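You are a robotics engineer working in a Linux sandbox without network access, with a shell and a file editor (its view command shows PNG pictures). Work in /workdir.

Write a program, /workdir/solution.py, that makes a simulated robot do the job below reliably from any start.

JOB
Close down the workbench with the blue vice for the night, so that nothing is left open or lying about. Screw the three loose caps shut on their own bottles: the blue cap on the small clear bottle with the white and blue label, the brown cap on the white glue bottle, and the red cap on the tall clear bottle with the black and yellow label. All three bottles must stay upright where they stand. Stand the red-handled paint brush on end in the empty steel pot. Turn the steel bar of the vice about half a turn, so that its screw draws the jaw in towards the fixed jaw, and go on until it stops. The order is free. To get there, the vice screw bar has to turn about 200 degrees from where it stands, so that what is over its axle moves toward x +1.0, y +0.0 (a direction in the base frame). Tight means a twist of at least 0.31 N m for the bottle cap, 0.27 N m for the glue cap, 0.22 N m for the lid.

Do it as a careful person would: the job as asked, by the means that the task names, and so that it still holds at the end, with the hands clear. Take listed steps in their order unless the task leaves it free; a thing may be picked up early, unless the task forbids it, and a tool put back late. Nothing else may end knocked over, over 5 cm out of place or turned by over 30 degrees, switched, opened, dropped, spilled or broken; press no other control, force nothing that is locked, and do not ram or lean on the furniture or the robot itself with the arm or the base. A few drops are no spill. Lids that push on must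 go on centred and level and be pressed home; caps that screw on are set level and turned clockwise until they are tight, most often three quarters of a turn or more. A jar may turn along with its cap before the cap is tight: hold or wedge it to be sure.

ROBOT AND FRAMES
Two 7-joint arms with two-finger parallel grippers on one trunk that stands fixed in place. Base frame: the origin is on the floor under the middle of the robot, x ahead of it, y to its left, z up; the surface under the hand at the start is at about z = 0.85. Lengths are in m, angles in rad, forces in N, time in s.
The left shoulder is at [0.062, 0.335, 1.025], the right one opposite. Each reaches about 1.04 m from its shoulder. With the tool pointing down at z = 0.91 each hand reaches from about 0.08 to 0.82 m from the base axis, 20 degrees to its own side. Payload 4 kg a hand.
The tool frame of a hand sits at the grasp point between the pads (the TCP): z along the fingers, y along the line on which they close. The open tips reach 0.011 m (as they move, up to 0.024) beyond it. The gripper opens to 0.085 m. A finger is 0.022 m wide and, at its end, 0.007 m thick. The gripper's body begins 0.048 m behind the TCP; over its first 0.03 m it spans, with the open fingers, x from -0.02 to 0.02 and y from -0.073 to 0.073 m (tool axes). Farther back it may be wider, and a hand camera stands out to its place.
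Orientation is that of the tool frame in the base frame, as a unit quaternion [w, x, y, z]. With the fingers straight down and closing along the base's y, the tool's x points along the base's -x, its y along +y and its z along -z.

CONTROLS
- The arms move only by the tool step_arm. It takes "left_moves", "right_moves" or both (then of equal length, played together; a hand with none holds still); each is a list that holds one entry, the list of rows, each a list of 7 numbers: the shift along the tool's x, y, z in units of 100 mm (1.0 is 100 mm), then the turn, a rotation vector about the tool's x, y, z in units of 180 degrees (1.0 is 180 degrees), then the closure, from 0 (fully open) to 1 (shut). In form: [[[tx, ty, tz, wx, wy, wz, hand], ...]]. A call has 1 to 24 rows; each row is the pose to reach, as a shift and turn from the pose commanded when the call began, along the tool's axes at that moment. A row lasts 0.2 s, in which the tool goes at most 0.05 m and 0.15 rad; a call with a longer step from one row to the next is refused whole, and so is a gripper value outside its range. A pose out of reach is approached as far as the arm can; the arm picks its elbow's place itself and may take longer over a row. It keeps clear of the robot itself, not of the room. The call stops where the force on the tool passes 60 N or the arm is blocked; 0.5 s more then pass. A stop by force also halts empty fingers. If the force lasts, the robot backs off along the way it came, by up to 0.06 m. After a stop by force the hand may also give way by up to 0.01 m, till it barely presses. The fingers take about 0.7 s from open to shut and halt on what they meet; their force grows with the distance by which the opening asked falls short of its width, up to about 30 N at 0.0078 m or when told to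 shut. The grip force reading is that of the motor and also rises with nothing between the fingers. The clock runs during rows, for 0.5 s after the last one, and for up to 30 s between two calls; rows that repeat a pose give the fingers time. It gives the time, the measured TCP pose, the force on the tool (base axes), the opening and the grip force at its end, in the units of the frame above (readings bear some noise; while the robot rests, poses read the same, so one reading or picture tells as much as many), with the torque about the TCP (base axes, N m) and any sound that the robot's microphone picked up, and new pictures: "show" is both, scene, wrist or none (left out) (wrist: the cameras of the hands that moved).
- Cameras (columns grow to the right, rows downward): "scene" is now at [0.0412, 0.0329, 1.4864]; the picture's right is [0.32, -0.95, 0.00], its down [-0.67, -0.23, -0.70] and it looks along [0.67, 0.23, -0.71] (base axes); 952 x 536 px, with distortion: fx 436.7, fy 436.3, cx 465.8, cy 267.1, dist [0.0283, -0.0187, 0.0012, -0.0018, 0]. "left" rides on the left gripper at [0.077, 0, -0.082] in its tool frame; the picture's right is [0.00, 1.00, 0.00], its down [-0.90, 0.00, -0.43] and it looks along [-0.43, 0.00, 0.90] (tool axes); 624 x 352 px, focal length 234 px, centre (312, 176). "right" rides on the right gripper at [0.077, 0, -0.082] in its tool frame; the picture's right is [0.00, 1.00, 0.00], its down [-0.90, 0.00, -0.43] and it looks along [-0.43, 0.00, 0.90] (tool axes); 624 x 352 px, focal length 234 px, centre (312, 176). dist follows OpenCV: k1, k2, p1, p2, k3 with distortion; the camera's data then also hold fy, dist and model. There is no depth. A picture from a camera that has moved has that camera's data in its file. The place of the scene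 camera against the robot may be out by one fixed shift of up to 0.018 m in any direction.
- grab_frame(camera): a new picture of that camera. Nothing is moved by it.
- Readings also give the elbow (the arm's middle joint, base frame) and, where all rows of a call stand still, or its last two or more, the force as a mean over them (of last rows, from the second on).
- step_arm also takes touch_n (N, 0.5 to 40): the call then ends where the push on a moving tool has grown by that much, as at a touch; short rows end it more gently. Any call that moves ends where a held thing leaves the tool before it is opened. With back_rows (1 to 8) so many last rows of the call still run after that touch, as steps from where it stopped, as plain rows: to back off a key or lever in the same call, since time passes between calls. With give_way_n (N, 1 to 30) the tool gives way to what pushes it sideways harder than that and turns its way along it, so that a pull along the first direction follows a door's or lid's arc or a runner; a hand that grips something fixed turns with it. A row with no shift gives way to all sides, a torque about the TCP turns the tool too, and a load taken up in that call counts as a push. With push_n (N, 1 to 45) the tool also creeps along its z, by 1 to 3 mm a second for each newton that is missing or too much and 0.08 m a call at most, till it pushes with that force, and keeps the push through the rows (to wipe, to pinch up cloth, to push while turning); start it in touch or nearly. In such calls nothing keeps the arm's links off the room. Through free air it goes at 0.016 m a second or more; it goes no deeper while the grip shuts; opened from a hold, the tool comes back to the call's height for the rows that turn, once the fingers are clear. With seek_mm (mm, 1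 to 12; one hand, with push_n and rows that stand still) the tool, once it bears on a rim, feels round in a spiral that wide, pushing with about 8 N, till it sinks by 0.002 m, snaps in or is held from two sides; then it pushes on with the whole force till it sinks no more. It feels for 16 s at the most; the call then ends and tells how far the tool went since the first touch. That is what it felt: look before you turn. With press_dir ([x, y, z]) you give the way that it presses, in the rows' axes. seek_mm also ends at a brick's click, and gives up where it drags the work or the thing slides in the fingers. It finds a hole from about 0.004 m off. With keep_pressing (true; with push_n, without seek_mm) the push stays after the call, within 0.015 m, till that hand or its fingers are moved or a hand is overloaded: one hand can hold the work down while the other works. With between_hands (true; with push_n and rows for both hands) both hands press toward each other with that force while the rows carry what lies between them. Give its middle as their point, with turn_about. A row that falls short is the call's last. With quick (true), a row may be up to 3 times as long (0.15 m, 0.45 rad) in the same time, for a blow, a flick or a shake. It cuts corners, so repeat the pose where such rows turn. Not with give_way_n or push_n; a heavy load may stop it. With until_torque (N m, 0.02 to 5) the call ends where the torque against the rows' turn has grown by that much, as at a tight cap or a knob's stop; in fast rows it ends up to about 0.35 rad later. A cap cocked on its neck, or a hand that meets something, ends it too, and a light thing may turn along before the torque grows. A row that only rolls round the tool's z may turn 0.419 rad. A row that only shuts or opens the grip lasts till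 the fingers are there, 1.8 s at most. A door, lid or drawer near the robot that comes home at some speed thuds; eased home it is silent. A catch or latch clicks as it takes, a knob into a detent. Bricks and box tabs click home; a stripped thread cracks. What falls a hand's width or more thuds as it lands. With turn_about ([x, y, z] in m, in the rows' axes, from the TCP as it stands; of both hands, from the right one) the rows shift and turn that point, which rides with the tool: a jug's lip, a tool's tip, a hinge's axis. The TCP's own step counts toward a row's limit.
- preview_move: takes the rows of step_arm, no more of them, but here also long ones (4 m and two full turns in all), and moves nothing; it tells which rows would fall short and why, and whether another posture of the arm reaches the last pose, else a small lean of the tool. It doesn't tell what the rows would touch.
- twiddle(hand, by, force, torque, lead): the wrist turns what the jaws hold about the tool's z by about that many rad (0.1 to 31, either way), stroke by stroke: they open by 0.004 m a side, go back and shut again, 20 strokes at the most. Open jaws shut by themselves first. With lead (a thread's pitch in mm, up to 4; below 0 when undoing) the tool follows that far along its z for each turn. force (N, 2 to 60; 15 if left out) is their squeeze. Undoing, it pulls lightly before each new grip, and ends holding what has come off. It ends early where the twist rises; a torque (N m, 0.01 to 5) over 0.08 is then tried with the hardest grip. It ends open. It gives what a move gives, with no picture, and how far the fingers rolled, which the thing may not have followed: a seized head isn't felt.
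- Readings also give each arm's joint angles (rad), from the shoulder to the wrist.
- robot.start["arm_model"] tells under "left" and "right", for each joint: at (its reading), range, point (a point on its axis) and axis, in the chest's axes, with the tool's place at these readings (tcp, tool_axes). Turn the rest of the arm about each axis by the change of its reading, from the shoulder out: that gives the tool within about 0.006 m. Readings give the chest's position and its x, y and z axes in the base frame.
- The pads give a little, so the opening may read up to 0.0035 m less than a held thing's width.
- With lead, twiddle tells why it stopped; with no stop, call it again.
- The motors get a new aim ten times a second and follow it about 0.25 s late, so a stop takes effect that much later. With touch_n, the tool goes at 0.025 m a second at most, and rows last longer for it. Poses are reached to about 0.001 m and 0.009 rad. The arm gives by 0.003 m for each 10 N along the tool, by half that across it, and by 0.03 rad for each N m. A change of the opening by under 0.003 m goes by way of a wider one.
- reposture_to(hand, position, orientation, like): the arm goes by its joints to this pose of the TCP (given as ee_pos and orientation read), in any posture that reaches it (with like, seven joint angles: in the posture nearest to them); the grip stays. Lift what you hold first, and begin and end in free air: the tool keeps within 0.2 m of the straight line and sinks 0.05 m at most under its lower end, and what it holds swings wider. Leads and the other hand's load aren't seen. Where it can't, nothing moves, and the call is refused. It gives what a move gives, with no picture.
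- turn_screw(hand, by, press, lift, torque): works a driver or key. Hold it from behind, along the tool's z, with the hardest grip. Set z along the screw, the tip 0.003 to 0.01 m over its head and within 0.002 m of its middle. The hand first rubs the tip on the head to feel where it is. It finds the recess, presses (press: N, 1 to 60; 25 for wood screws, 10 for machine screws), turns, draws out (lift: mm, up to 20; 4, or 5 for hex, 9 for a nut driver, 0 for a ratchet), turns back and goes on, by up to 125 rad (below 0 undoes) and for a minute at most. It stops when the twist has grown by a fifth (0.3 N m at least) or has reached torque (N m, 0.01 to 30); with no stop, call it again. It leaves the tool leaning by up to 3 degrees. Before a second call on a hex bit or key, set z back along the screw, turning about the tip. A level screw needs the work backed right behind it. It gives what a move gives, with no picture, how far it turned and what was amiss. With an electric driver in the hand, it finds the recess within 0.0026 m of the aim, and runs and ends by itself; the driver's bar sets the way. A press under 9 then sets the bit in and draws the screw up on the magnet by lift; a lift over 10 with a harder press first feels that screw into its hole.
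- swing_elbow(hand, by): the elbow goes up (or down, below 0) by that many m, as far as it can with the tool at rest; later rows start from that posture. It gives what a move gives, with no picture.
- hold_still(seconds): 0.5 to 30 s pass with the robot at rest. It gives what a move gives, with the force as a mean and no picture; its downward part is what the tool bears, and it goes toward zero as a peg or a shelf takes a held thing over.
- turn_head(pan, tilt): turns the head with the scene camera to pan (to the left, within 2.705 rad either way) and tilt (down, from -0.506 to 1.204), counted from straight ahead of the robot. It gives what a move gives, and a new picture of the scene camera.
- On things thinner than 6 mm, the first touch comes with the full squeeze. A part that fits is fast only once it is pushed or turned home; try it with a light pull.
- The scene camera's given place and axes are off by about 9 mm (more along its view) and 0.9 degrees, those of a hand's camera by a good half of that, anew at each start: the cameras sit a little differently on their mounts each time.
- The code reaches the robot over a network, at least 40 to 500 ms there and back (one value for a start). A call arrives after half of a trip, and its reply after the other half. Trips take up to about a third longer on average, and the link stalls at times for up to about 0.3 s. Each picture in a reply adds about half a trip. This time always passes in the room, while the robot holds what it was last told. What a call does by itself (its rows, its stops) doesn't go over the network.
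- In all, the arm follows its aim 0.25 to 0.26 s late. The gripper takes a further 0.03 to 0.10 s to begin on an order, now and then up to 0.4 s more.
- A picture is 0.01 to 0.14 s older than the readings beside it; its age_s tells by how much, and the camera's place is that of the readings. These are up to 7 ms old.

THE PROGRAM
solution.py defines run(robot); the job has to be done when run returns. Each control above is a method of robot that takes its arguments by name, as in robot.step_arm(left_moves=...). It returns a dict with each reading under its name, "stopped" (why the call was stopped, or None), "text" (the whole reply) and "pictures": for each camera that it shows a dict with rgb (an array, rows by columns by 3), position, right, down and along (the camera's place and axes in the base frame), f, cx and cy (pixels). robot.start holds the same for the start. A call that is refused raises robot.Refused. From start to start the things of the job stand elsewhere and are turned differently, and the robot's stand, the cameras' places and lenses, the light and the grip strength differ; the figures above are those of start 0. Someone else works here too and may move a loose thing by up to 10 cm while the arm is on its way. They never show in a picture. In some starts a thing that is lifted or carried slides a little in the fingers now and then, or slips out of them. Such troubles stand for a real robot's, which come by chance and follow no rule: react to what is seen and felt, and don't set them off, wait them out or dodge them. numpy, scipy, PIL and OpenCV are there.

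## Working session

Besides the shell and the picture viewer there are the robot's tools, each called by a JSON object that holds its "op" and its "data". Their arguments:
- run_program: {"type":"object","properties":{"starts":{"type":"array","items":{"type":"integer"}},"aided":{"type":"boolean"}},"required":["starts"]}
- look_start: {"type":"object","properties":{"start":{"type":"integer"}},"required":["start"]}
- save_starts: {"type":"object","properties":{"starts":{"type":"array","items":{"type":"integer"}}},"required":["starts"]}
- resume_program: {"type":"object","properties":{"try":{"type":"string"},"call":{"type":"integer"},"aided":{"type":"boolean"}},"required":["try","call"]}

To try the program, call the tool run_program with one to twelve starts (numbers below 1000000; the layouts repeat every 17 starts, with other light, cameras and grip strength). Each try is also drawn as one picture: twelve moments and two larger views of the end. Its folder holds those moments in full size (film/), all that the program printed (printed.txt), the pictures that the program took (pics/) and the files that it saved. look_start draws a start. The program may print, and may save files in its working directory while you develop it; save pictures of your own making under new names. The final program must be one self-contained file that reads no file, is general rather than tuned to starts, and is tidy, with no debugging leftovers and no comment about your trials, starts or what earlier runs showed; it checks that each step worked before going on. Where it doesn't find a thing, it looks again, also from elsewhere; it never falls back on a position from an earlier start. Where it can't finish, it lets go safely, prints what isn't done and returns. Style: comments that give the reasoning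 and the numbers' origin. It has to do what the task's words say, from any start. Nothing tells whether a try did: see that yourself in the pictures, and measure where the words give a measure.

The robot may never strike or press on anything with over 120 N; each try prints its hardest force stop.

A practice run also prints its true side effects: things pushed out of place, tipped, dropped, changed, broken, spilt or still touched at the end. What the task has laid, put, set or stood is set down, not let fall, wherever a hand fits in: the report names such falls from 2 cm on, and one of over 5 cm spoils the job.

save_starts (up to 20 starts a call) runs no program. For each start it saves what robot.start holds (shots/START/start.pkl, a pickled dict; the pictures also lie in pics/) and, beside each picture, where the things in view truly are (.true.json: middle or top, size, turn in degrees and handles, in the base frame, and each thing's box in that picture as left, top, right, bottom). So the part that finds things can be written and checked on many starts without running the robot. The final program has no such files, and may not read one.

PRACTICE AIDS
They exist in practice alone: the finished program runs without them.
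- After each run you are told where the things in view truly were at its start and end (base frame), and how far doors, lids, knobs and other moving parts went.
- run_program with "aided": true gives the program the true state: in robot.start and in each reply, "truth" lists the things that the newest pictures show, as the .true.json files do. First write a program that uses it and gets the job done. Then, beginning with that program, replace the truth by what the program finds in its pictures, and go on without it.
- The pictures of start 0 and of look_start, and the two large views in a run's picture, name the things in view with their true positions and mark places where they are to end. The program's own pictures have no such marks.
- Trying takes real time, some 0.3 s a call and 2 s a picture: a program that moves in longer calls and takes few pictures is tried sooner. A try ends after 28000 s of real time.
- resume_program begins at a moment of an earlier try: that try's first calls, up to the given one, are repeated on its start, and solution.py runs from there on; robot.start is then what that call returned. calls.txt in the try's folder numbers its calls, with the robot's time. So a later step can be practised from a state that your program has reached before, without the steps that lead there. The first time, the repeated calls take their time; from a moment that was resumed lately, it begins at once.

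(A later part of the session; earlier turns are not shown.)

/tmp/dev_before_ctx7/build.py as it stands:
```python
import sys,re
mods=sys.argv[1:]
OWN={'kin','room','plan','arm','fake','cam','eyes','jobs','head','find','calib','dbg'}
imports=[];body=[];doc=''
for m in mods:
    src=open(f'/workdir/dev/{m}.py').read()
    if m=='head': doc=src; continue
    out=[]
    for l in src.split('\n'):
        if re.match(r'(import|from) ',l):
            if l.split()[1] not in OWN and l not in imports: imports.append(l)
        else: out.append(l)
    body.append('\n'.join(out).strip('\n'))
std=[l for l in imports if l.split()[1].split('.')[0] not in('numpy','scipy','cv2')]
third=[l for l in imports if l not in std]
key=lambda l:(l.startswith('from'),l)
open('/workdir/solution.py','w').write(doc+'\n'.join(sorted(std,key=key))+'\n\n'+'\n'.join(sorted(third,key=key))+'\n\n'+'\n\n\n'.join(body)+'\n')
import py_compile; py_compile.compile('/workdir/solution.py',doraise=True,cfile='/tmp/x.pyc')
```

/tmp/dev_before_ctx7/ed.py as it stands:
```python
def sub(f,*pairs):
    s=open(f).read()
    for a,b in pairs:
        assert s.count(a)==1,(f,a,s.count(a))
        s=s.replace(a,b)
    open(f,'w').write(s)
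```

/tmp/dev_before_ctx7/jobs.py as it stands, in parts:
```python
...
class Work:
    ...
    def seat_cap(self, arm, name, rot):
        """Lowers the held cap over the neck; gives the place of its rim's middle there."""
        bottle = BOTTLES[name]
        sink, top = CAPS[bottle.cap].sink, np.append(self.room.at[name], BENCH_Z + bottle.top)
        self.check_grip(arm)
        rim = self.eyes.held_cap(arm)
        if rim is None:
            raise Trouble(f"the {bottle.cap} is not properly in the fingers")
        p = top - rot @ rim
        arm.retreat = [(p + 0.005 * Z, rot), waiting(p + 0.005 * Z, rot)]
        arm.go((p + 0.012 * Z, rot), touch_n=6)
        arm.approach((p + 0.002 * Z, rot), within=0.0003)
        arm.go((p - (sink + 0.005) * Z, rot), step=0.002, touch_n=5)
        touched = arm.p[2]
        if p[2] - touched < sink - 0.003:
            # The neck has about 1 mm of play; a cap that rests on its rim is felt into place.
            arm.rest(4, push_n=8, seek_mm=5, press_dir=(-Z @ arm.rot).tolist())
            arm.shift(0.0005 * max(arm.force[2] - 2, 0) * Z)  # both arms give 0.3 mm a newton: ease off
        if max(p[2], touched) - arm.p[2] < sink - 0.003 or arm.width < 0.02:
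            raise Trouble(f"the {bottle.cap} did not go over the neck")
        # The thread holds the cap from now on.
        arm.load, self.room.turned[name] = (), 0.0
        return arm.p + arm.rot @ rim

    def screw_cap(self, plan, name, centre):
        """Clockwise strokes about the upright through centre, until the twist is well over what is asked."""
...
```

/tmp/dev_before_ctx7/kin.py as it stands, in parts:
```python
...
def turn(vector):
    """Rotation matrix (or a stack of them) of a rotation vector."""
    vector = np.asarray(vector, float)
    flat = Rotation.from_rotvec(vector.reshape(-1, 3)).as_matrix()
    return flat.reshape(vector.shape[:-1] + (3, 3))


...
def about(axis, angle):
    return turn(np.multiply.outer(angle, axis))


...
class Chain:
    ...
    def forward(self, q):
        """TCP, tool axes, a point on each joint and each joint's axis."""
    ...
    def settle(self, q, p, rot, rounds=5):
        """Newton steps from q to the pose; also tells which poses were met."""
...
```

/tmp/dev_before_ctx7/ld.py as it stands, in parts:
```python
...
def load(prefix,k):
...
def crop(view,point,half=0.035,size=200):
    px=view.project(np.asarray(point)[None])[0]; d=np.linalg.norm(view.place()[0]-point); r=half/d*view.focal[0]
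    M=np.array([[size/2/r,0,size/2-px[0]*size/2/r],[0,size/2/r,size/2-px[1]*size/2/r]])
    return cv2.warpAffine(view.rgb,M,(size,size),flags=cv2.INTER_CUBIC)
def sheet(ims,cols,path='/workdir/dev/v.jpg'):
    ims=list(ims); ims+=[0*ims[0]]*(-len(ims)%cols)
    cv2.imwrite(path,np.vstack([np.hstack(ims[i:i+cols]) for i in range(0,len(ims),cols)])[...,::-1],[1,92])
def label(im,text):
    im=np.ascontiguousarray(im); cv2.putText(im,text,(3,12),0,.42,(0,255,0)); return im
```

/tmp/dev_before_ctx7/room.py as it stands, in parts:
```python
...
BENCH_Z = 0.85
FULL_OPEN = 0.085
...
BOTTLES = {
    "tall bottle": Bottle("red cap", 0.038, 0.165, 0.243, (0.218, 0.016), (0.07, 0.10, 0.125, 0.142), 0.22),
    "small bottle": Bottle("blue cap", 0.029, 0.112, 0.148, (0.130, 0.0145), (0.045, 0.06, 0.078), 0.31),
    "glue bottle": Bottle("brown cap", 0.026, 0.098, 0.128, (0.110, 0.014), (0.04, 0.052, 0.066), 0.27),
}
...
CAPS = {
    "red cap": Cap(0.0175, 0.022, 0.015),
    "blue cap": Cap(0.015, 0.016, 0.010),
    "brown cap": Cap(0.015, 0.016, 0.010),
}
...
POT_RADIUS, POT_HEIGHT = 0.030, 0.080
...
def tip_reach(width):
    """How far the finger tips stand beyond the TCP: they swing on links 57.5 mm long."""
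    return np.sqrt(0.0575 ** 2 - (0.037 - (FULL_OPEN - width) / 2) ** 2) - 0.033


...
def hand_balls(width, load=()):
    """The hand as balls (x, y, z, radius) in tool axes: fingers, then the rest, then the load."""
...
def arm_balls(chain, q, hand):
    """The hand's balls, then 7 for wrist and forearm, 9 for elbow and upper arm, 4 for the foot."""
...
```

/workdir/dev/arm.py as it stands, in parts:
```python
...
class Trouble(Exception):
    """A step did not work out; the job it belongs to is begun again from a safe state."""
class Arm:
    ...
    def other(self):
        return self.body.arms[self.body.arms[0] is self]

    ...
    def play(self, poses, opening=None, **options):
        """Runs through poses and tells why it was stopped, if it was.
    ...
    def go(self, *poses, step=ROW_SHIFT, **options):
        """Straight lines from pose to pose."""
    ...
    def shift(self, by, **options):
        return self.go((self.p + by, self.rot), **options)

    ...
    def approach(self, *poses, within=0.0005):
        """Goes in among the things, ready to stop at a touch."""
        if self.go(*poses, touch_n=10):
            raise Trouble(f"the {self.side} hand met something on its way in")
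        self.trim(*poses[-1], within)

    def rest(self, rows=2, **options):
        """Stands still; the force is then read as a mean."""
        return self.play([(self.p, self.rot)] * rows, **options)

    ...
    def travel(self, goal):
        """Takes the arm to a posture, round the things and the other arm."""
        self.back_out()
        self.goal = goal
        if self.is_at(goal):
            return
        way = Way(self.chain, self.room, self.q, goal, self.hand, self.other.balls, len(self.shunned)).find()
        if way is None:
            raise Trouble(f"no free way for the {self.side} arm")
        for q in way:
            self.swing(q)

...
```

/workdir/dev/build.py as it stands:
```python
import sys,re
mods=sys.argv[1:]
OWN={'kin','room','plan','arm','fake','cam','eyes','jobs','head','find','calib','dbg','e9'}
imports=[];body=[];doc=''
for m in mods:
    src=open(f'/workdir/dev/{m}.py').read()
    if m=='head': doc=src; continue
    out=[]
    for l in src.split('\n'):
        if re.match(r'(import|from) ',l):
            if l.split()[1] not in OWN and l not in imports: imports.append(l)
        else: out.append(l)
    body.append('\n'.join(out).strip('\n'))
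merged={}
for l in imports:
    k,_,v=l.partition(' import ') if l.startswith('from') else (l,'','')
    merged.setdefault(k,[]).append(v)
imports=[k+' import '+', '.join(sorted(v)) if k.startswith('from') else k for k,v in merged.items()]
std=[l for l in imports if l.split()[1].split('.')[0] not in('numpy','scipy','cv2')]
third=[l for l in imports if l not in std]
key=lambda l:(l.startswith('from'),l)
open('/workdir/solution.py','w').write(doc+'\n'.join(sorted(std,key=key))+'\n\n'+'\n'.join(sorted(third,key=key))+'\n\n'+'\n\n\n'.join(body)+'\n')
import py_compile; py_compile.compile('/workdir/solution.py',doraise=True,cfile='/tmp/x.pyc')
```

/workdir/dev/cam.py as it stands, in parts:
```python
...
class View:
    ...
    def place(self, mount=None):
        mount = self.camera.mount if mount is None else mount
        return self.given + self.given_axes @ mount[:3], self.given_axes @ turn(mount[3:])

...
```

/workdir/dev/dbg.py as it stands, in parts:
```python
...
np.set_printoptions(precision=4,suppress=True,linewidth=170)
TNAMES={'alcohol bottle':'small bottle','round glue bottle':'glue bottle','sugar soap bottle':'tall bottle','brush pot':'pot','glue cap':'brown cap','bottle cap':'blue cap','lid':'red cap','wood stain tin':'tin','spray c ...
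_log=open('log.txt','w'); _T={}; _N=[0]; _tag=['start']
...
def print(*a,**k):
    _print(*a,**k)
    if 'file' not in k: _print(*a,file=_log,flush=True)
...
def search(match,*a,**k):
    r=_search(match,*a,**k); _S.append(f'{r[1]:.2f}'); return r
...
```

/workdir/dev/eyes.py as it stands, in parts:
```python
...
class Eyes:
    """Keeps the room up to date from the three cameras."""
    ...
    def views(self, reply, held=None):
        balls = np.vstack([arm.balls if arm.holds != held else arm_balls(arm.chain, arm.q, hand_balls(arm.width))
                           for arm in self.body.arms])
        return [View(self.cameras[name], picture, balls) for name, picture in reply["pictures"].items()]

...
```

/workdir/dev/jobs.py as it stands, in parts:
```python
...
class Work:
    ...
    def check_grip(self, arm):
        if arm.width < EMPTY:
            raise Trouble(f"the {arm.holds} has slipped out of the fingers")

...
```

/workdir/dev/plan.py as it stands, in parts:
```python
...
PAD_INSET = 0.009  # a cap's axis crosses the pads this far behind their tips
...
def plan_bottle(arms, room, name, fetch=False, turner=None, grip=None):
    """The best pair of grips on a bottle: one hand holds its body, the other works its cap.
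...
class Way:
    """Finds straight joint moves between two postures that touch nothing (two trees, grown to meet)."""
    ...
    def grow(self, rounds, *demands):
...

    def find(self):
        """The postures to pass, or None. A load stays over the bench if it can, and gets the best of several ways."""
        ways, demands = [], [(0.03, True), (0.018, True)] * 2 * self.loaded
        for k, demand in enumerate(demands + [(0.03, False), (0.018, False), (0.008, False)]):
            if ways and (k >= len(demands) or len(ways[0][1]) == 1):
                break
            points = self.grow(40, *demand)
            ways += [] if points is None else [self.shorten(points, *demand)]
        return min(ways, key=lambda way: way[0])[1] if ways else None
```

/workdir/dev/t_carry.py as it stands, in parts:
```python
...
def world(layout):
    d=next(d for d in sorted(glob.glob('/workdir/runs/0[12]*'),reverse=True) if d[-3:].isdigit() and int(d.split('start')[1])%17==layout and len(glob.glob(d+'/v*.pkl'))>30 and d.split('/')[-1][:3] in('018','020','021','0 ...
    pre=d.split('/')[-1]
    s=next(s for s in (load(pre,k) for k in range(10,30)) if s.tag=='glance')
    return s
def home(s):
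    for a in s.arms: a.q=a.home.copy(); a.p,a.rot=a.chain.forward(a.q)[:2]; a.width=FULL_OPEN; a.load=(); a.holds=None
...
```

```bash
cd /workdir/dev; export OMP_NUM_THREADS=1; cp bak9/jobs.py jobs.py; python3 - <<'E'
from ed import sub
sub('jobs.py',
("""        arm.approach((p + 0.002 * Z, rot), within=0.0003)
        down = (p - (sink + 0.005) * Z, rot)
        arm.go(down, step=0.002, touch_n=5)
        touched = arm.p[2]
        if p[2] - touched < sink - 0.003:
            # The neck has about 1 mm of play. A cap that seems well over it may only rub, and gets another
            # push; one that stays up rests on the rim, and is felt into place.
            if p[2] - touched > 0.004:
                arm.go(down, step=0.002, touch_n=4)
            if p[2] - arm.p[2] < sink - 0.002:
                arm.rest(4, push_n=8, seek_mm=5, press_dir=(-Z @ arm.rot).tolist())
            arm.shift(0.0004 * (arm.force - 2 * Z))  # the two arms together give 0.4 mm a newton: ease off
        if max(p[2], touched) - arm.p[2] < sink - 0.004 or arm.width < 0.02:
""","""        down, level = (p - (sink + 0.005) * Z, rot), p[2]  # level: the TCP's height with the cap on the bottle's rim
        for spiral in (7, 10):
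            arm.approach((np.append(p[:2], level + 0.002), rot), within=0.0003)
            arm.go(down, step=0.002, touch_n=5)
            level = max(level, arm.p[2])
            if level - arm.p[2] < 0.004:
                # The neck has about 1 mm of play, so the cap rests on its rim and is felt into place. That is done
                # lightly: friction drags the neck along, by up to 0.7 mm for each newton of push.
                arm.rest(4, push_n=3, seek_mm=spiral, press_dir=(-Z @ arm.rot).tolist())
            if level - arm.p[2] > 0.004:
                break
            self.check_grip(arm)
            arm.shift((level + 0.003 - arm.p[2]) * Z, touch_n=10)
        if 0.004 < level - arm.p[2] < sink - 0.003:
            # Half way down it rubs. It gets another push and, if that does not do, a wiggle with it.
            arm.go(down, step=0.002, touch_n=4)
            if level - arm.p[2] < sink - 0.002:
                arm.rest(4, push_n=8, seek_mm=5, press_dir=(-Z @ arm.rot).tolist())
            arm.shift(0.0004 * (arm.force - 2 * Z))  # the two arms together give 0.4 mm a newton: ease off
        if level - arm.p[2] < sink - 0.004 or arm.width < 0.02:
"""))
sub('arm.py',
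("""        way = Way(self.chain, self.room, self.q, goal, self.hand, self.other.balls, len(self.shunned)).find()
        if way is None:
            raise Trouble(f"no free way for the {self.side} arm")
""","""        search = Way(self.chain, self.room, self.q, goal, self.hand, self.other.balls, len(self.shunned))
        for rounds in (40, 100, 200):  # the search goes by chance, so a narrow way may take longer to find
            way = search.find(rounds)
            if way is not None:
                break
        else:
            raise Trouble(f"no free way for the {self.side} arm")
"""))
sub('plan.py',("    def find(self):","    def find(self, rounds=40):"),("points = self.grow(40, *demand)","points = self.grow(rounds, *demand)"))
E
cat > t_way2.py <<'E'
"""Offline: longer searches in the hard cases, the turner's posture a little off."""
from t_carry import *
rng=np.random.default_rng(0)
for L in map(int,sys.argv[1:]):
    s=world(L); name='glue bottle'
    home(s); room=s.room; capn=BOTTLES[name].cap
    plan=plan_bottle(s.arms,room,name,fetch=True); room.at.pop(capn,None)
    cap=CAPS[capn]; T,H=plan.turner,plan.holder
    hand=hand_balls(2*cap.radius,[(0,0,tip_reach(2*cap.radius)-PAD_INSET,cap.radius+.003)]); res=[]
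    for seed in range(14):
        p,rot=T.chain.forward(plan.turn.end)[:2]; q=T.chain.settle(plan.turn.end+rng.normal(0,.08,7),p,rot,rounds=6)[0]
        W=Way(H.chain,room,H.q,plan.hold.end,hand_balls(FULL_OPEN),arm_balls(T.chain,q,hand),seed); t=time.time()
        for rounds in (40,100,200):
            r=W.find(rounds)
            if r is not None: break
        res.append('%s/%d/%.0fs'%(None if r is None else len(r),rounds,time.time()-t))
    print(L,*res,flush=True)
E
(timeout 500 python3 t_way2.py 0 15 > o1.txt 2>&1 &  timeout 500 python3 t_way2.py 4 16 > o2.txt 2>&1; wait); cat o1.txt o2.txt
```

```text
0 3/40/1s 4/40/1s 3/40/1s 2/40/2s 3/40/0s 3/40/1s 3/40/0s 3/40/1s 4/40/1s 3/40/1s 4/40/1s 3/100/3s 3/40/2s 3/40/0s
15 3/40/2s 3/40/1s 3/40/0s 3/40/1s 4/40/1s 3/100/3s 3/100/5s 3/100/3s 3/100/2s 3/40/1s 3/40/1s 3/40/1s 4/40/1s 3/40/1s
4 3/40/1s 3/40/1s 4/40/2s 3/40/1s 4/40/2s 3/100/5s 3/40/2s 4/40/2s 3/40/1s 4/40/1s 4/100/7s 3/40/1s 3/40/2s 4/40/2s
16 3/40/1s 2/40/1s 3/40/1s 2/40/0s 2/40/1s 3/40/1s 3/40/1s 3/40/0s 2/40/0s 2/40/1s 2/40/1s 3/40/1s 3/40/0s 3/40/0s
```

```bash
cd /workdir/dev; export OMP_NUM_THREADS=1; cat > e14.py <<'E'
_held=Eyes.held_cap; _rng=np.random.default_rng(5)
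def _off(self,arm):
    r=_held(self,arm)
    if r is None: return r
    off=_rng.uniform(.0025,.004)*about(Z,_rng.uniform(0,7))[:,0]; _p('   OFFSET',off)
    return r+off@arm.rot
Eyes.held_cap=_off
E
python3 build.py kin room plan arm cam find eyes jobs dbg e14
```

```text
(no output)
```

{"op": "run_program", "data": {"starts": [207], "aided": true}}

```text
start 207: the program ran to its end; ended at 550 s after 322 calls; force stops 0; side effects: none; picture: runs/044_start207/film.png
truly, at the start (base frame, m): alcohol bottle middle [0.643, 0.362, 0.924], turned -124.0 degrees; round glue bottle middle [0.368, 0.234, 0.914], turned 0.0 degrees; sugar soap bottle middle [0.95, 0.198, 0.971], turned -72.0 degrees; paint brush middle [0.539, 0.022, 0.856], turned -144.0 degrees; brush pot middle [0.818, 0.044, 0.89], turned -119.0 degrees; foam model stand middle [1.564, -1.463, 0.943], turned -90.0 degrees; vice screw bar middle [0.38, -0.149, 0.896], turned to 200.0 degrees (shut 0.0, open 200.0); vice jaw middle [0.38, -0.074, 0.92], slid to 0.0033 (shut 0.0, open 0.08); wood stain tin middle [0.45, 0.425, 0.909], turned -10.0 degrees; glue cap middle [0.6, 0.12, 0.858], turned -90.0 degrees; bottle cap middle [0.69, 0.12, 0.858], turned -90.0 degrees
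truly, at the end (base frame, m): alcohol bottle middle [0.643, 0.362, 0.924], turned -124.0 degrees; round glue bottle middle [0.368, 0.234, 0.914], turned 1.0 degrees; sugar soap bottle middle [0.948, 0.199, 0.971], turned -74.0 degrees; paint brush middle [0.819, 0.044, 0.931], turned 38.0 degrees; brush pot middle [0.818, 0.044, 0.89], turned -119.0 degrees; foam model stand middle [1.564, -1.463, 0.943], turned -90.0 degrees; vice screw bar middle [0.38, -0.145, 0.896], turned to -0.0 degrees (shut 0.0, open 200.0); glue cap middle [0.368, 0.234, 0.974], turned 7.0 degrees
truly, parts that move: vice screw bar turns from 0 (shut) to 200 (open) degrees: 200 at the start, -0 to 200 on the way, -0 at the end; vice jaw slides from 0 (shut) to 80 (open) mm: 3.3 at the start, -0 to 3.3 on the way, -0 at the end; left side bench drawer slides from 0 (shut) to 385 (open) mm: 0 at the start, 0 to 0 on the way, 0 at the end
Done closing the glue bottle: tight at 0.46 N m after 263 degrees.
Done closing the small bottle: tight at 0.53 N m after 263 degrees.
Done closing the tall bottle: tight at 0.64 N m after 273 degrees.
Done standing the brush in the pot: it stands on end.
Done closing the vice: at its stop after 199 degrees.
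All five jobs are done.
```

```bash
cd /workdir/runs; grep -h "OFFSET\|since the first\|seat_cap\|!" 044*/log.txt | cut -c1-200
```

```text
   OFFSET [ 0.003  -0.0022  0.    ]
    text: 140.6 the left tool went since the first touch: [0.0026, -0.0038, -0.0101]
  seat_cap ['glue bottle'] t=140.6 real=32 v20 left [0.3677 0.2395 0.9963] w 0.0289 [0.3693 0.2323 0.9682]
   OFFSET [-0.0014  0.003   0.    ]
    text: 262.5 the left tool went since the first touch: [-0.0015, 0.003, -0.0095]
  seat_cap ['small bottle'] t=262.5 real=25 v33 left [0.6426 0.3628 1.0127] w 0.0288 [0.6419 0.3635 0.987 ]
   OFFSET [-0.0023  0.0011  0.    ]
    text: 385.1 the left tool went since the first touch: [0.0014, 0.0048, -0.0151]
  seat_cap ['tall bottle'] t=385.9 real=28 v46 left [0.9399 0.1943 1.1011] w 0.0344 [0.9509 0.1982 1.0712]
```

{"op": "run_program", "data": {"starts": [218,221], "aided": true}}

```text
start 218: the program ran to its end; ended at 803 s after 391 calls; force stops 0; side effects: none; picture: runs/045_start218/film.png
truly, at the start (base frame, m): alcohol bottle middle [0.699, 0.23, 0.924], turned 68.0 degrees; round glue bottle middle [0.684, 0.335, 0.914], turned 104.0 degrees; sugar soap bottle middle [0.912, 0.214, 0.971], turned 31.0 degrees; paint brush middle [0.67, -0.004, 0.856], turned 123.0 degrees; brush pot middle [0.899, 0.097, 0.89], turned -152.0 degrees; vice screw bar middle [0.38, -0.149, 0.896], turned to 200.0 degrees (shut 0.0, open 200.0); vice jaw middle [0.38, -0.074, 0.92], slid to 0.0033 (shut 0.0, open 0.08); wood stain tin middle [0.45, 0.425, 0.909], turned -10.0 degrees
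truly, at the end (base frame, m): alcohol bottle middle [0.699, 0.23, 0.924], turned 68.0 degrees; round glue bottle middle [0.684, 0.335, 0.914], turned 104.0 degrees; sugar soap bottle middle [0.91, 0.211, 0.971], turned 31.0 degrees; paint brush middle [0.898, 0.098, 0.931], turned 22.0 degrees; brush pot middle [0.899, 0.097, 0.89], turned -152.0 degrees; vice screw bar middle [0.38, -0.145, 0.896], turned to -0.0 degrees (shut 0.0, open 200.0)
truly, parts that move: vice screw bar turns from 0 (shut) to 200 (open) degrees: 200 at the start, -0 to 200 on the way, -0 at the end; vice jaw slides from 0 (shut) to 80 (open) mm: 3.3 at the start, -0 to 3.3 on the way, -0 at the end; left side bench drawer slides from 0 (shut) to 385 (open) mm: 0 at the start, 0 to 0 on the way, 0 at the end
Done closing the glue bottle: tight at 0.48 N m after 265 degrees.
Done closing the small bottle: tight at 0.50 N m after 265 degrees.
While closing the tall bottle: the red cap did not go over the neck.
Done closing the tall bottle: tight at 0.42 N m after 267 degrees.
Done standing the brush in the pot: it stands on end.
Done closing the vice: at its stop after 199 degrees.
All five jobs are done.

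start 221: the program ran to its end; ended at 780 s after 438 calls; force stops 0; side effects: none; picture: runs/045_start221/film.png
truly, at the start (base frame, m): alcohol bottle middle [0.608, 0.326, 0.924], turned -96.0 degrees; round glue bottle middle [0.333, 0.087, 0.914], turned 128.0 degrees; sugar soap bottle middle [0.878, 0.257, 0.971], turned -116.0 degrees; paint brush middle [0.568, -0.082, 0.856], turned -150.0 degrees; brush pot middle [0.887, -0.064, 0.89], turned 179.0 degrees; foam model stand middle [1.565, -1.512, 0.943], turned -90.0 degrees; vice screw bar middle [0.38, -0.198, 0.896], turned to 200.0 degrees (shut 0.0, open 200.0); vice jaw middle [0.38, -0.124, 0.92], slid to 0.0033 (shut 0.0, open 0.08); wood stain tin middle [0.45, 0.375, 0.909], turned -10.0 degrees; glue cap middle [0.544, 0.07, 0.858], turned -90.0 degrees
truly, at the end (base frame, m): alcohol bottle middle [0.608, 0.322, 0.924], turned -104.0 degrees; round glue bottle middle [0.333, 0.086, 0.914], turned 124.0 degrees; sugar soap bottle middle [0.878, 0.257, 0.971], turned -117.0 degrees; paint brush middle [0.934, 0.05, 0.858], turned -131.0 degrees; brush pot middle [0.887, -0.064, 0.89], turned 179.0 degrees; foam model stand middle [1.565, -1.512, 0.943], turned -90.0 degrees; vice screw bar middle [0.38, -0.195, 0.896], turned to -0.0 degrees (shut 0.0, open 200.0)
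truly, parts that move: vice screw bar turns from 0 (shut) to 200 (open) degrees: 200 at the start, -0 to 200 on the way, -0 at the end; vice jaw slides from 0 (shut) to 80 (open) mm: 3.3 at the start, -0 to 3.3 on the way, 0 at the end; left side bench drawer slides from 0 (shut) to 385 (open) mm: 0 at the start, 0 to 0 on the way, 0 at the end
Done closing the glue bottle: tight at 0.51 N m after 270 degrees.
While closing the small bottle: the left arm was stopped on its way: stopped (left hand): the held thing left the tool; the commanded pose is now the measured one.
While closing the small bottle: the blue cap is not quite as it was seen before.
While closing the small bottle: the left arm was stopped on its way: stopped (left hand): the held thing left the tool; the commanded pose is now the measured one.
While closing the small bottle: the blue cap is not quite as it was seen before.
Done closing the small bottle: tight at 0.59 N m after 272 degrees.
Done closing the tall bottle: tight at 0.81 N m after 273 degrees.
While standing the brush in the pot: the right arm was stopped on its way: stopped (right hand): the held thing left the tool; the commanded pose is now the measured one.
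Done standing the brush in the pot: it is found standing there.
Done closing the vice: at its stop after 199 degrees.
All five jobs are done.
```

```bash
cd /workdir/runs; grep -h "OFFSET\|since the first\|seat_cap\|!" 045*/log.txt | cut -c1-200
```

```text
   OFFSET [ 0.003  -0.0022  0.    ]
    text: 139.6 the left tool went since the first touch: [0.0019, -0.0009, -0.0094]
  seat_cap ['glue bottle'] t=139.6 real=29 v20 left [0.6804 0.3319 0.9967] w 0.0291 [0.6854 0.3333 0.969 ]
   OFFSET [-0.0014  0.003   0.    ]
    text: 286.6 the left tool went since the first touch: [0.0004, 0.0023, -0.0097]
  seat_cap ['small bottle'] t=286.6 real=27 v33 left [0.6972 0.2266 1.015 ] w 0.0297 [0.6982 0.2315 0.9873]
   OFFSET [-0.0023  0.0011  0.    ]
    text: 446.0 left hand out of reach, approached as far as the arm can: row 4 (row 4: joint 4 at its end (1 is at the shoulder); short by 0.0 m and 0.0 rad) | the left tool went since the first touc
    text: 458.2 left hand out of reach, approached as far as the arm can: row 4 (row 4: joint 4 at its end (1 is at the shoulder); short by 0.0 m and 0.0 rad) | the left tool went since the first touc
  !seat_cap: the red cap did not go over the neck
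   OFFSET [0.003 0.001 0.   ]
    text: 580.1 the left tool went since the first touch: [0.0016, -0.0005, -0.0155]
  seat_cap ['tall bottle'] t=580.1 real=31 v56 left [0.8988 0.2061 1.1036] w 0.0342 [0.9104 0.2113 1.0777]
   OFFSET [ 0.003  -0.0022  0.    ]
    text: 132.8 the left tool went since the first touch: [0.0018, -0.0016, -0.0095]
  seat_cap ['glue bottle'] t=132.8 real=27 v20 left [0.335  0.0876 0.9961] w 0.0296 [0.3337 0.0848 0.9684]
  !fetch_cap: the blue cap is not quite as it was seen before
  !ready_cap: the blue cap is not quite as it was seen before
  !lay_cap: the left arm was stopped on its way: stopped (left hand): the held thing left the tool; the commanded pose is now the measured one
  !ready_cap: the left arm was stopped on its way: stopped (left hand): the held thing left the tool; the commanded pose is now the measured one
  !fetch_cap: the blue cap is not quite as it was seen before
  !ready_cap: the blue cap is not quite as it was seen before
   OFFSET [-0.0014  0.003   0.    ]
    text: 493.4 the left tool went since the first touch: [0.0, 0.0026, -0.0095]
  seat_cap ['small bottle'] t=493.4 real=26 v69 left [0.6077 0.3257 1.0138] w 0.0292 [0.6069 0.3276 0.9881]
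   OFFSET [-0.0023  0.0011  0.    ]
    text: 627.4 the left tool went since the first touch: [-0.0014, 0.0053, -0.0152]
  seat_cap ['tall bottle'] t=628.2 real=45 v82 left [0.8702 0.2491 1.1001] w 0.0347 [0.8781 0.2572 1.0718]
```

```bash
cd /workdir/dev; export OMP_NUM_THREADS=1; cp final_v3.py ../solution.py; grep -n "potted\|held_brush\|fetch_brush\|glance\|pinpoint\|left the tool" ../runs/045_start221/log.txt | tail -12 | cut -c1-220; grep -n "HANDLE_LOOK" -B1 -A4 find.py; sed -n 1,243p find.py | grep -n "class Match" 
```

```text
159:  pinpoint ['tall bottle'] t=586.5 real=2 v80 right [0.8068 0.2062 0.9542] w 0.085 True
174:  glance [] t=695.6 real=3 v88 None
176:  pinpoint ['brush'] t=704.0 real=1 v89 right [ 0.6136 -0.0546  0.9782] w 0.0433 True
178:  pinpoint ['brush'] t=707.6 real=1 v90 right [ 0.612  -0.0566  0.91  ] w 0.0433 True
179:  fetch_brush [] t=716.2 real=17 v90 right [ 0.6137 -0.0545  0.9759] w 0.0217 None
181:  held_brush [] t=716.2 real=4 v93 right [ 0.6137 -0.0545  0.9759] w 0.0217 2
182:    stop: 726.7 stopped (right hand): the held thing left the tool; the commanded pose is now the measured one [(array([ 0.5, -0.8,  0.6]), array([ 0.858, -0.055,  1.088]))]
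183:While standing the brush in the pot: the right arm was stopped on its way: stopped (right hand): the held thing left the tool; the commanded pose is now the measured one.
184:  glance [] t=734.4 real=3 v96 None
185:  potted [] t=734.4 real=3 v99 True
186:      potted ['0.22']
188:  glance [] t=734.4 real=3 v102 None
130-BAR_LOOK = Look(0.3, sides("pale", 0.0042, np.outer((1, -1), np.linspace(0.022, 0.078, 8)).ravel()))
131:HANDLE_LOOK = Look(0.2, sides("red", 0.0075, np.linspace(0.095, 0.145, 8)))  # of a brush that stands on its bristles
132-
133-
134-def occluders(room, but):
135-    """All known things but one, roughly, as balls."""
151:class Match:
```

```bash
cd /workdir/dev; cat find.py
```

```text
from cam import *

# ------------------------------------------------------------------ how the things look

# A thing is described by probes on its outlines and on the edges of its colours. A probe asks how much
# more of its colour there is a little inside than a little outside. It is a row of: its point, the way
# inwards, how far in it may go, the normals of the two faces that meet there, colour and weight.
# It counts when exactly one of these faces is turned to the camera. Round things have their x axis
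# turned to the camera.


def probes(colour, points, inward, depth, face=Z, other=0 * Z, weight=1.0):
    columns = [np.broadcast_to(part, np.shape(points)) for part in (points, inward, face, other)]
    extras = np.broadcast_to([depth, COLOURS.index(colour), weight], np.shape(points))
    return np.hstack(columns + [extras]).astype(np.float32)


def circle(count, span=np.pi):
    return about(Z, span * (2 * np.arange(count) + 1 - count) / count)[:, :, 0]


def sides(colour, radii, heights, weight=1.0):
    """The left and right outline; from the usual distances the line of sight grazes at about 83 degrees."""
    out = np.repeat(about(Z, [1.45, -1.45])[:, :, 0], len(heights), 0)
    points = out * np.resize(radii, len(out))[:, None] + np.outer(np.tile(heights, 2), Z)
    return probes(colour, points, -out, 0.5 * np.min(radii), X, weight=weight)


def hem(colour, radius, z, inward, weight=1.0):
    """The near half of a level edge on a round wall; the colour reaches inward (up, or down if negative) from it."""
    out = circle(7, 1.3)
    return probes(colour, radius * out + z * Z, np.sign(inward) * Z, abs(inward) / 2, out, weight=weight)


def band(colour, radius, low, high, weight=1.0):
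    return np.vstack([hem(colour, radius, low, high - low, weight), hem(colour, radius, high, low - high, weight)])


def drum(colour, radius, low, high, weight=1.0):
    """A cylinder of one colour all over."""
    out, depth = circle(16), min(radius, high - low) / 2
    rims = [probes(colour, radius * out + z * Z, -out - face, depth, face, out, weight)
            for z, face in ((high, Z), (low, -Z))]
    return np.vstack(rims + [sides(colour, radius, np.linspace(low, high, 4)[1:-1], weight)])


def disc(colour, radius, z, weight=1.0, count=12):
    out = circle(count)
    return probes(colour, radius * out + z * Z, -out, radius / 2, weight=weight)


def ring(colour, radius, z, thick, span=np.pi, weight=1.0):
    """A thin hoop, probed from both sides along the way that is across it in the picture."""
    out = circle(int(4.5 * span), span)
    across = out - np.outer(out[:, 0], Z)
    return np.vstack([probes(colour, radius * out + z * Z + 0.4 * thick * way, -way, 0.4 * thick, X, weight=weight)
                      for way in (across, -across)])


def rod(colour, stations, thick):
    """A flat rod along x, its middle 6 mm up, as eight facets; stations are places along it, with its half width."""
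    out, face, other = (about(X, (2 * np.arange(8) + half) * np.pi / 8)[:, :, 1] for half in (0, 1, -1))
    rows = []
    for (x0, width0), (x1, width1) in zip(stations, stations[1:]):
        half = np.array([0, width0 + width1, thick]) / 2
        points = half * unit(half * out) + ((x0 + x1) / 2, 0, 0.006)
        inward = unit(np.outer(np.abs(out[:, 1]) * (width1 - width0) / (x1 - x0), X) - out)
        rows.append(probes(colour, points, inward, 0.45 * half[1], face, other))
    return np.vstack(rows)


def block(colour, box, step=0.03):
    """The twelve edges of a box."""
    ends, rows = np.reshape(box, (3, 2)), []
    for k, first, second in product(range(3), (0, 1), (0, 1)):
        i, j = (k + 1) % 3, (k + 2) % 3
        count = int(np.ptp(ends[k]) / step) + 1
        points = np.outer(ends[k, 0] + np.ptp(ends[k]) * (np.arange(count) + 0.5) / count, np.eye(3)[k])
        points[:, i], points[:, j] = ends[i, first], ends[j, second]
        face, other = (2 * first - 1) * np.eye(3)[i], (2 * second - 1) * np.eye(3)[j]
        rows.append(probes(colour, points, -face - other, 0.012, face, other, min(np.ptp(ends[k]) / count / 0.02, 1)))
    return np.vstack(rows)


def moved(rows, by):
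    return rows + np.append(by, np.zeros(12)).astype(np.float32)


class Look:
    """A thing's probes, and the score from which it counts as seen: about half of what a clear view gives."""

    def __init__(self, sure, *parts, round=True):
        self.sure, self.rows, self.round = sure, np.vstack(parts), round


HANDLE = [(-0.075, 0.0075), (-0.068, 0.0102), (-0.056, 0.0108), (-0.04, 0.0087), (-0.024, 0.007), (-0.012, 0.01),
          (-0.002, 0.014), (0.012, 0.0168)]
BRISTLES = [(x, 0.018) for x in np.linspace(0.039, 0.076, 4)]
# Where handle and bristles meet the ferrule, on both flat sides. The steel may mirror something dark.
FERRULE = [probes(colour, [(x, y, 0.006 + 0.005 * side) for y in (-0.01, 0, 0.01)], way, 0.006, side * Z, weight=weight)
           for colour, x, way, weight in (("red", 0.012, -X, 1.0), ("dark", 0.039, X, 0.5)) for side in (1, -1)]
DOG_HOLES = [moved(disc("dark", 0.009, 0.0, count=4), (u, 0.128, 0)) for u in (0.17, 0.29, 0.41, 0.53, 0.65)]
LOOKS = {
    "vice": Look(0.15, block("blue", (-0.085, 0.085, 0.069, 0.197, 0.0, 0.013)),
                 block("blue", (-0.071, 0.071, 0.049, 0.102, 0.1, 0.124)),
                 block("blue", (-0.037, 0.037, 0.017, 0.189, 0.028, 0.076)), *DOG_HOLES, round=False),
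    "spray can": Look(0.3, drum("red", 0.0315, 0.146, 0.2), band("green", 0.0315, 0.114, 0.145)),
    "tin": Look(0.2, drum("pale", 0.054, 0.05, 0.118), disc("brown", 0.016, 0.118)),
    # The back of this label is white but for a yellow strip at the top and a black one at the bottom.
    "tall bottle": Look(0.16, hem("yellow", 0.038, 0.14, -0.006), hem("yellow", 0.038, 0.113, 0.027, 0.5),
                        hem("dark", 0.038, 0.0225, 0.01), sides("print", 0.038, np.linspace(0.03, 0.13, 6)),
                        sides("dark", 0.038, (0.04, 0.065, 0.09), 0.5), ring("red", 0.0162, 0.2205, 0.004, weight=0.7)),
    "small bottle": Look(0.2, band("blue", 0.029, 0.08, 0.0895), sides("pale", 0.029, (0.03, 0.045, 0.06, 0.072)),
                         hem("pale", 0.028, 0.002, 0.02), ring("blue", 0.0137, 0.1305, 0.0025)),
    "glue bottle": Look(0.18, band("brown", 0.026, 0.0255, 0.036), hem("pale", 0.026, 0.078, 0.02),
                        hem("pale", 0.026, 0.0255, -0.02), sides("pale", (0.026, 0.0235, 0.019), (0.083, 0.092, 0.101)),
                        ring("dim", 0.0135, 0.111, 0.0025, 2.0), disc("dim", 0.0102, 0.1285)),
    "pot": Look(0.28, disc("dark", 0.0275, POT_HEIGHT, count=20)),
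    "brush": Look(0.25, rod("red", HANDLE, 0.01), rod("dark", BRISTLES, 0.008), *FERRULE,
                  probes("red", [(-0.078, y, 0.006) for y in (-0.004, 0.004)], X, 0.004, Z, -Z),
                  probes("dark", [(0.076, y, 0.006) for y in (-0.012, 0, 0.012)], -X, 0.008, Z, -Z), round=False),
    # A cap's edges are rounded, so it looks a little smaller than it is.
    **{name: Look(0.35, drum(name.split()[0], cap.radius - 0.0005, 0.0, 0.93 * cap.height))
       for name, cap in CAPS.items()},
}
# A cap that is on hides the neck and its ring, and is itself the plainest part of the bottle.
SHUT_LOOKS = {name: Look(LOOKS[name].sure, LOOKS[name].rows[LOOKS[name].rows[:, 2] < bottle.ring[0] - 0.005],
                         moved(LOOKS[bottle.cap].rows, (bottle.top - CAPS[bottle.cap].sink - 0.002) * Z))
              for name, bottle in BOTTLES.items()}
BAR_LOOK = Look(0.3, sides("pale", 0.0042, np.outer((1, -1), np.linspace(0.022, 0.078, 8)).ravel()))
HANDLE_LOOK = Look(0.2, sides("red", 0.0075, np.linspace(0.095, 0.145, 8)))  # of a brush that stands on its bristles


def occluders(room, but):
    """All known things but one, roughly, as balls."""
    balls = []
    for name, place in room.at.items():
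        low = 0.0
        for radius, top in OUTLINES.get(name, []) if name != but else []:
            heights = np.linspace(low + 0.3 * radius, top - 0.3 * radius, int((top - low) / radius) + 2)
            balls += [(*place[:2], BENCH_Z + z, radius) for z in heights]
            low = top
    if "vice" in room.at and but not in ("vice", "bar"):
        origin, axes = room.frame("vice")
        shape = [(0, 0.06, 0.06, 0.05), (0, 0.1, 0.07, 0.05), (0, 0.155, 0.04, 0.05)]
        shape += [(u, 0.076, 0.11, 0.027) for u in (-0.055, -0.02, 0.02, 0.055)]
        balls += [(*origin + axes @ ball[:3], ball[3]) for ball in shape]
    return balls


class Match:
    """How well a thing at given poses fits some pictures: 1 if every probe in sight sees full contrast."""

    def __init__(self, look, views, balls=()):
        self.look, self.views = look, [(view, view.depths(balls)) for view in views]

    def tally(self, origin, axes, reach):
        """For a stack of poses, the contrast and the weight of what is in sight, in whole views."""
        point, inward, face, other, extras = np.split(self.look.rows, 5, axis=1)
        depth, colour, weight = extras.T
        contrast, seen = np.zeros(len(origin)), np.zeros(len(origin))
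        for view, depths in self.views:
            eye = view.place()[0] - origin
            frame = np.broadcast_to(axes, (len(origin), 3, 3))
            if self.look.round:
                across = unit(np.cross(frame[:, :, 2], eye))
                frame = np.stack([np.cross(across, frame[:, :, 2]), across, frame[:, :, 2]], -1)
            eye = np.einsum("ki,kij->kj", eye, frame).astype(np.float32)
            distance = np.linalg.norm(eye, axis=-1, keepdims=True)
            # A probe that points along the line of sight is foreshortened: it reaches farther and counts less.
            squat = np.sqrt(np.maximum((inward ** 2).sum(-1) - (eye @ inward.T / distance) ** 2, 0.1))
            count = (eye @ face.T > (point * face).sum(-1)) != (eye @ other.T > (point * other).sum(-1))
            count = count * weight * np.minimum(squat, 1)
            whole = np.maximum(count.sum(-1), 0.22 * weight.sum())  # end on, a long thing shows next to no outline
            offset = (np.maximum(reach, 1.3 * distance / view.focal[0]) / squat)[..., None]  # never under a pixel
            local = np.stack([point + np.minimum(offset, depth[:, None]) * inward, point - offset * inward])
            pixels = view.project(origin[:, None] + local @ np.swapaxes(frame, -1, -2))
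            count = count * (sample(depths, pixels / COARSE, cv2.INTER_NEAREST)
                             > np.linalg.norm(eye[:, None] - point, axis=-1)).all(0)
            pixels[..., 1] += colour * len(view.rgb)
            inside, outside = sample(view.colours, pixels)
            contrast += (count * (inside - outside)).sum(-1) / whole
            seen += count.sum(-1) / whole
        return contrast, seen

    def score(self, origin, axes, reach):
        """A glimpse proves little, so a share of all the views counts against every pose."""
        parts = [self.tally(origin[k:k + 2000], axes if axes.ndim == 2 else axes[k:k + 2000], reach)
                 for k in range(0, len(origin), 2000)]
        contrast, seen = np.hstack(parts)
        return contrast / (seen + 0.1 + 0.15 * len(self.views))


def climb(score, x, scales, first, last):
    """Improves each row of x by steps that halve from first to last (in metres, times scales)."""
    moves = np.array(list(product((0, -1, 1), repeat=len(scales)))) * scales
    step = first
    while True:
        for _ in range(4):
            tries = x[:, None] + step * moves
            worth = score(tries.reshape(-1, len(scales)), step).reshape(tries.shape[:2])
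            x = tries[np.arange(len(x)), worth.argmax(1)]
            if not worth.argmax(1).any():
                break
        step /= 2
        if step < last:
            return x, worth.max(1)


def standing(places):
    """Poses of things on the bench at places (x, y) or (x, y, yaw)."""
    origin = np.column_stack([places[:, :2], np.full(len(places), BENCH_Z)])
    return origin, about(Z, places[:, 2]) if places.shape[1] > 2 else np.eye(3)


def rolling(cap, places):
    """Poses of a cap on its side at places (x, y, the heading of its closed end)."""
    axes = about(Z, places[:, 2]) @ ON_SIDE
    return standing(places)[0] + cap.radius * Z - cap.height / 2 * axes[:, :, 2], axes


def spread(*spans):
    """All combinations of values from -span to span, for each (span, step)."""
    return np.array(list(product(*(step * np.arange(-int(span / step), int(span / step) + 1) for span, step in spans))))


def search(match, tries, step, pose=standing, doubt=0.0):
    """The best fit that can be reached from tries, which lie step apart; gives it and its score.

    A try is two shifts and any number of turns. doubt is what each metre away from all zeros costs.
    """
    def score(x, reach):
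        return match.score(*pose(x), reach) - doubt * np.linalg.norm(x / scales, axis=-1)

    lever = np.linalg.norm(match.look.rows[:, :3], axis=1).mean()  # makes turns comparable with shifts
    scales = np.append((1.0, 1.0), np.full(tries.shape[1] - 2, 1 / lever))
    worth, starts = score(tries, step), []
    for _ in range(6):
        starts.append(tries[worth.argmax()])
        worth[np.linalg.norm(wrap(tries - starts[-1]) / scales, axis=-1) < 2.5 * step] = -1
    found, worth = climb(score, np.array(starts), scales, step / 2, step / 4)
    found, worth = climb(score, found[[worth.argmax()]], scales, step / 8, 0.0002)
    return found[0], float(match.score(*pose(found), 0.002)[0])
```

```bash
cd /workdir/dev; export OMP_NUM_THREADS=1; cat > t_pot1.py <<'E'
from ld import *
ims=[]
for k in (97,98,99):
    s=load('045_start221',k); v=s.views()[0]
    mouth=np.append(s.room.at['pot'],BENCH_Z+POT_HEIGHT)
    ims.append(label(crop(v,mouth,0.2,520),'v%d %s'%(k,list(s.rec['pictures']))))
sheet(ims,3)
E
python3 t_pot1.py; grep -h -A1 "potted \[\]" ../runs/*/log.txt | grep "potted \['" | tr -d "potted[]' " | tr '\n' ' '
```

```text
0.36 0.57 0.46 0.62 0.45 0.44 0.56 0.55 0.33 0.56 0.62 0.57 0.46 0.57 0.60 0.42 0.00 0.39 0.63 0.00 0.00 0.40 0.38 0.38 0.49 0.61 0.35 0.01 0.63 0.00 0.40 0.60 0.53 0.42 0.42 0.58 0.63 0.42 0.57 0.36 0.45 0.00 0.52 0.57 0.59 0.22 
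```

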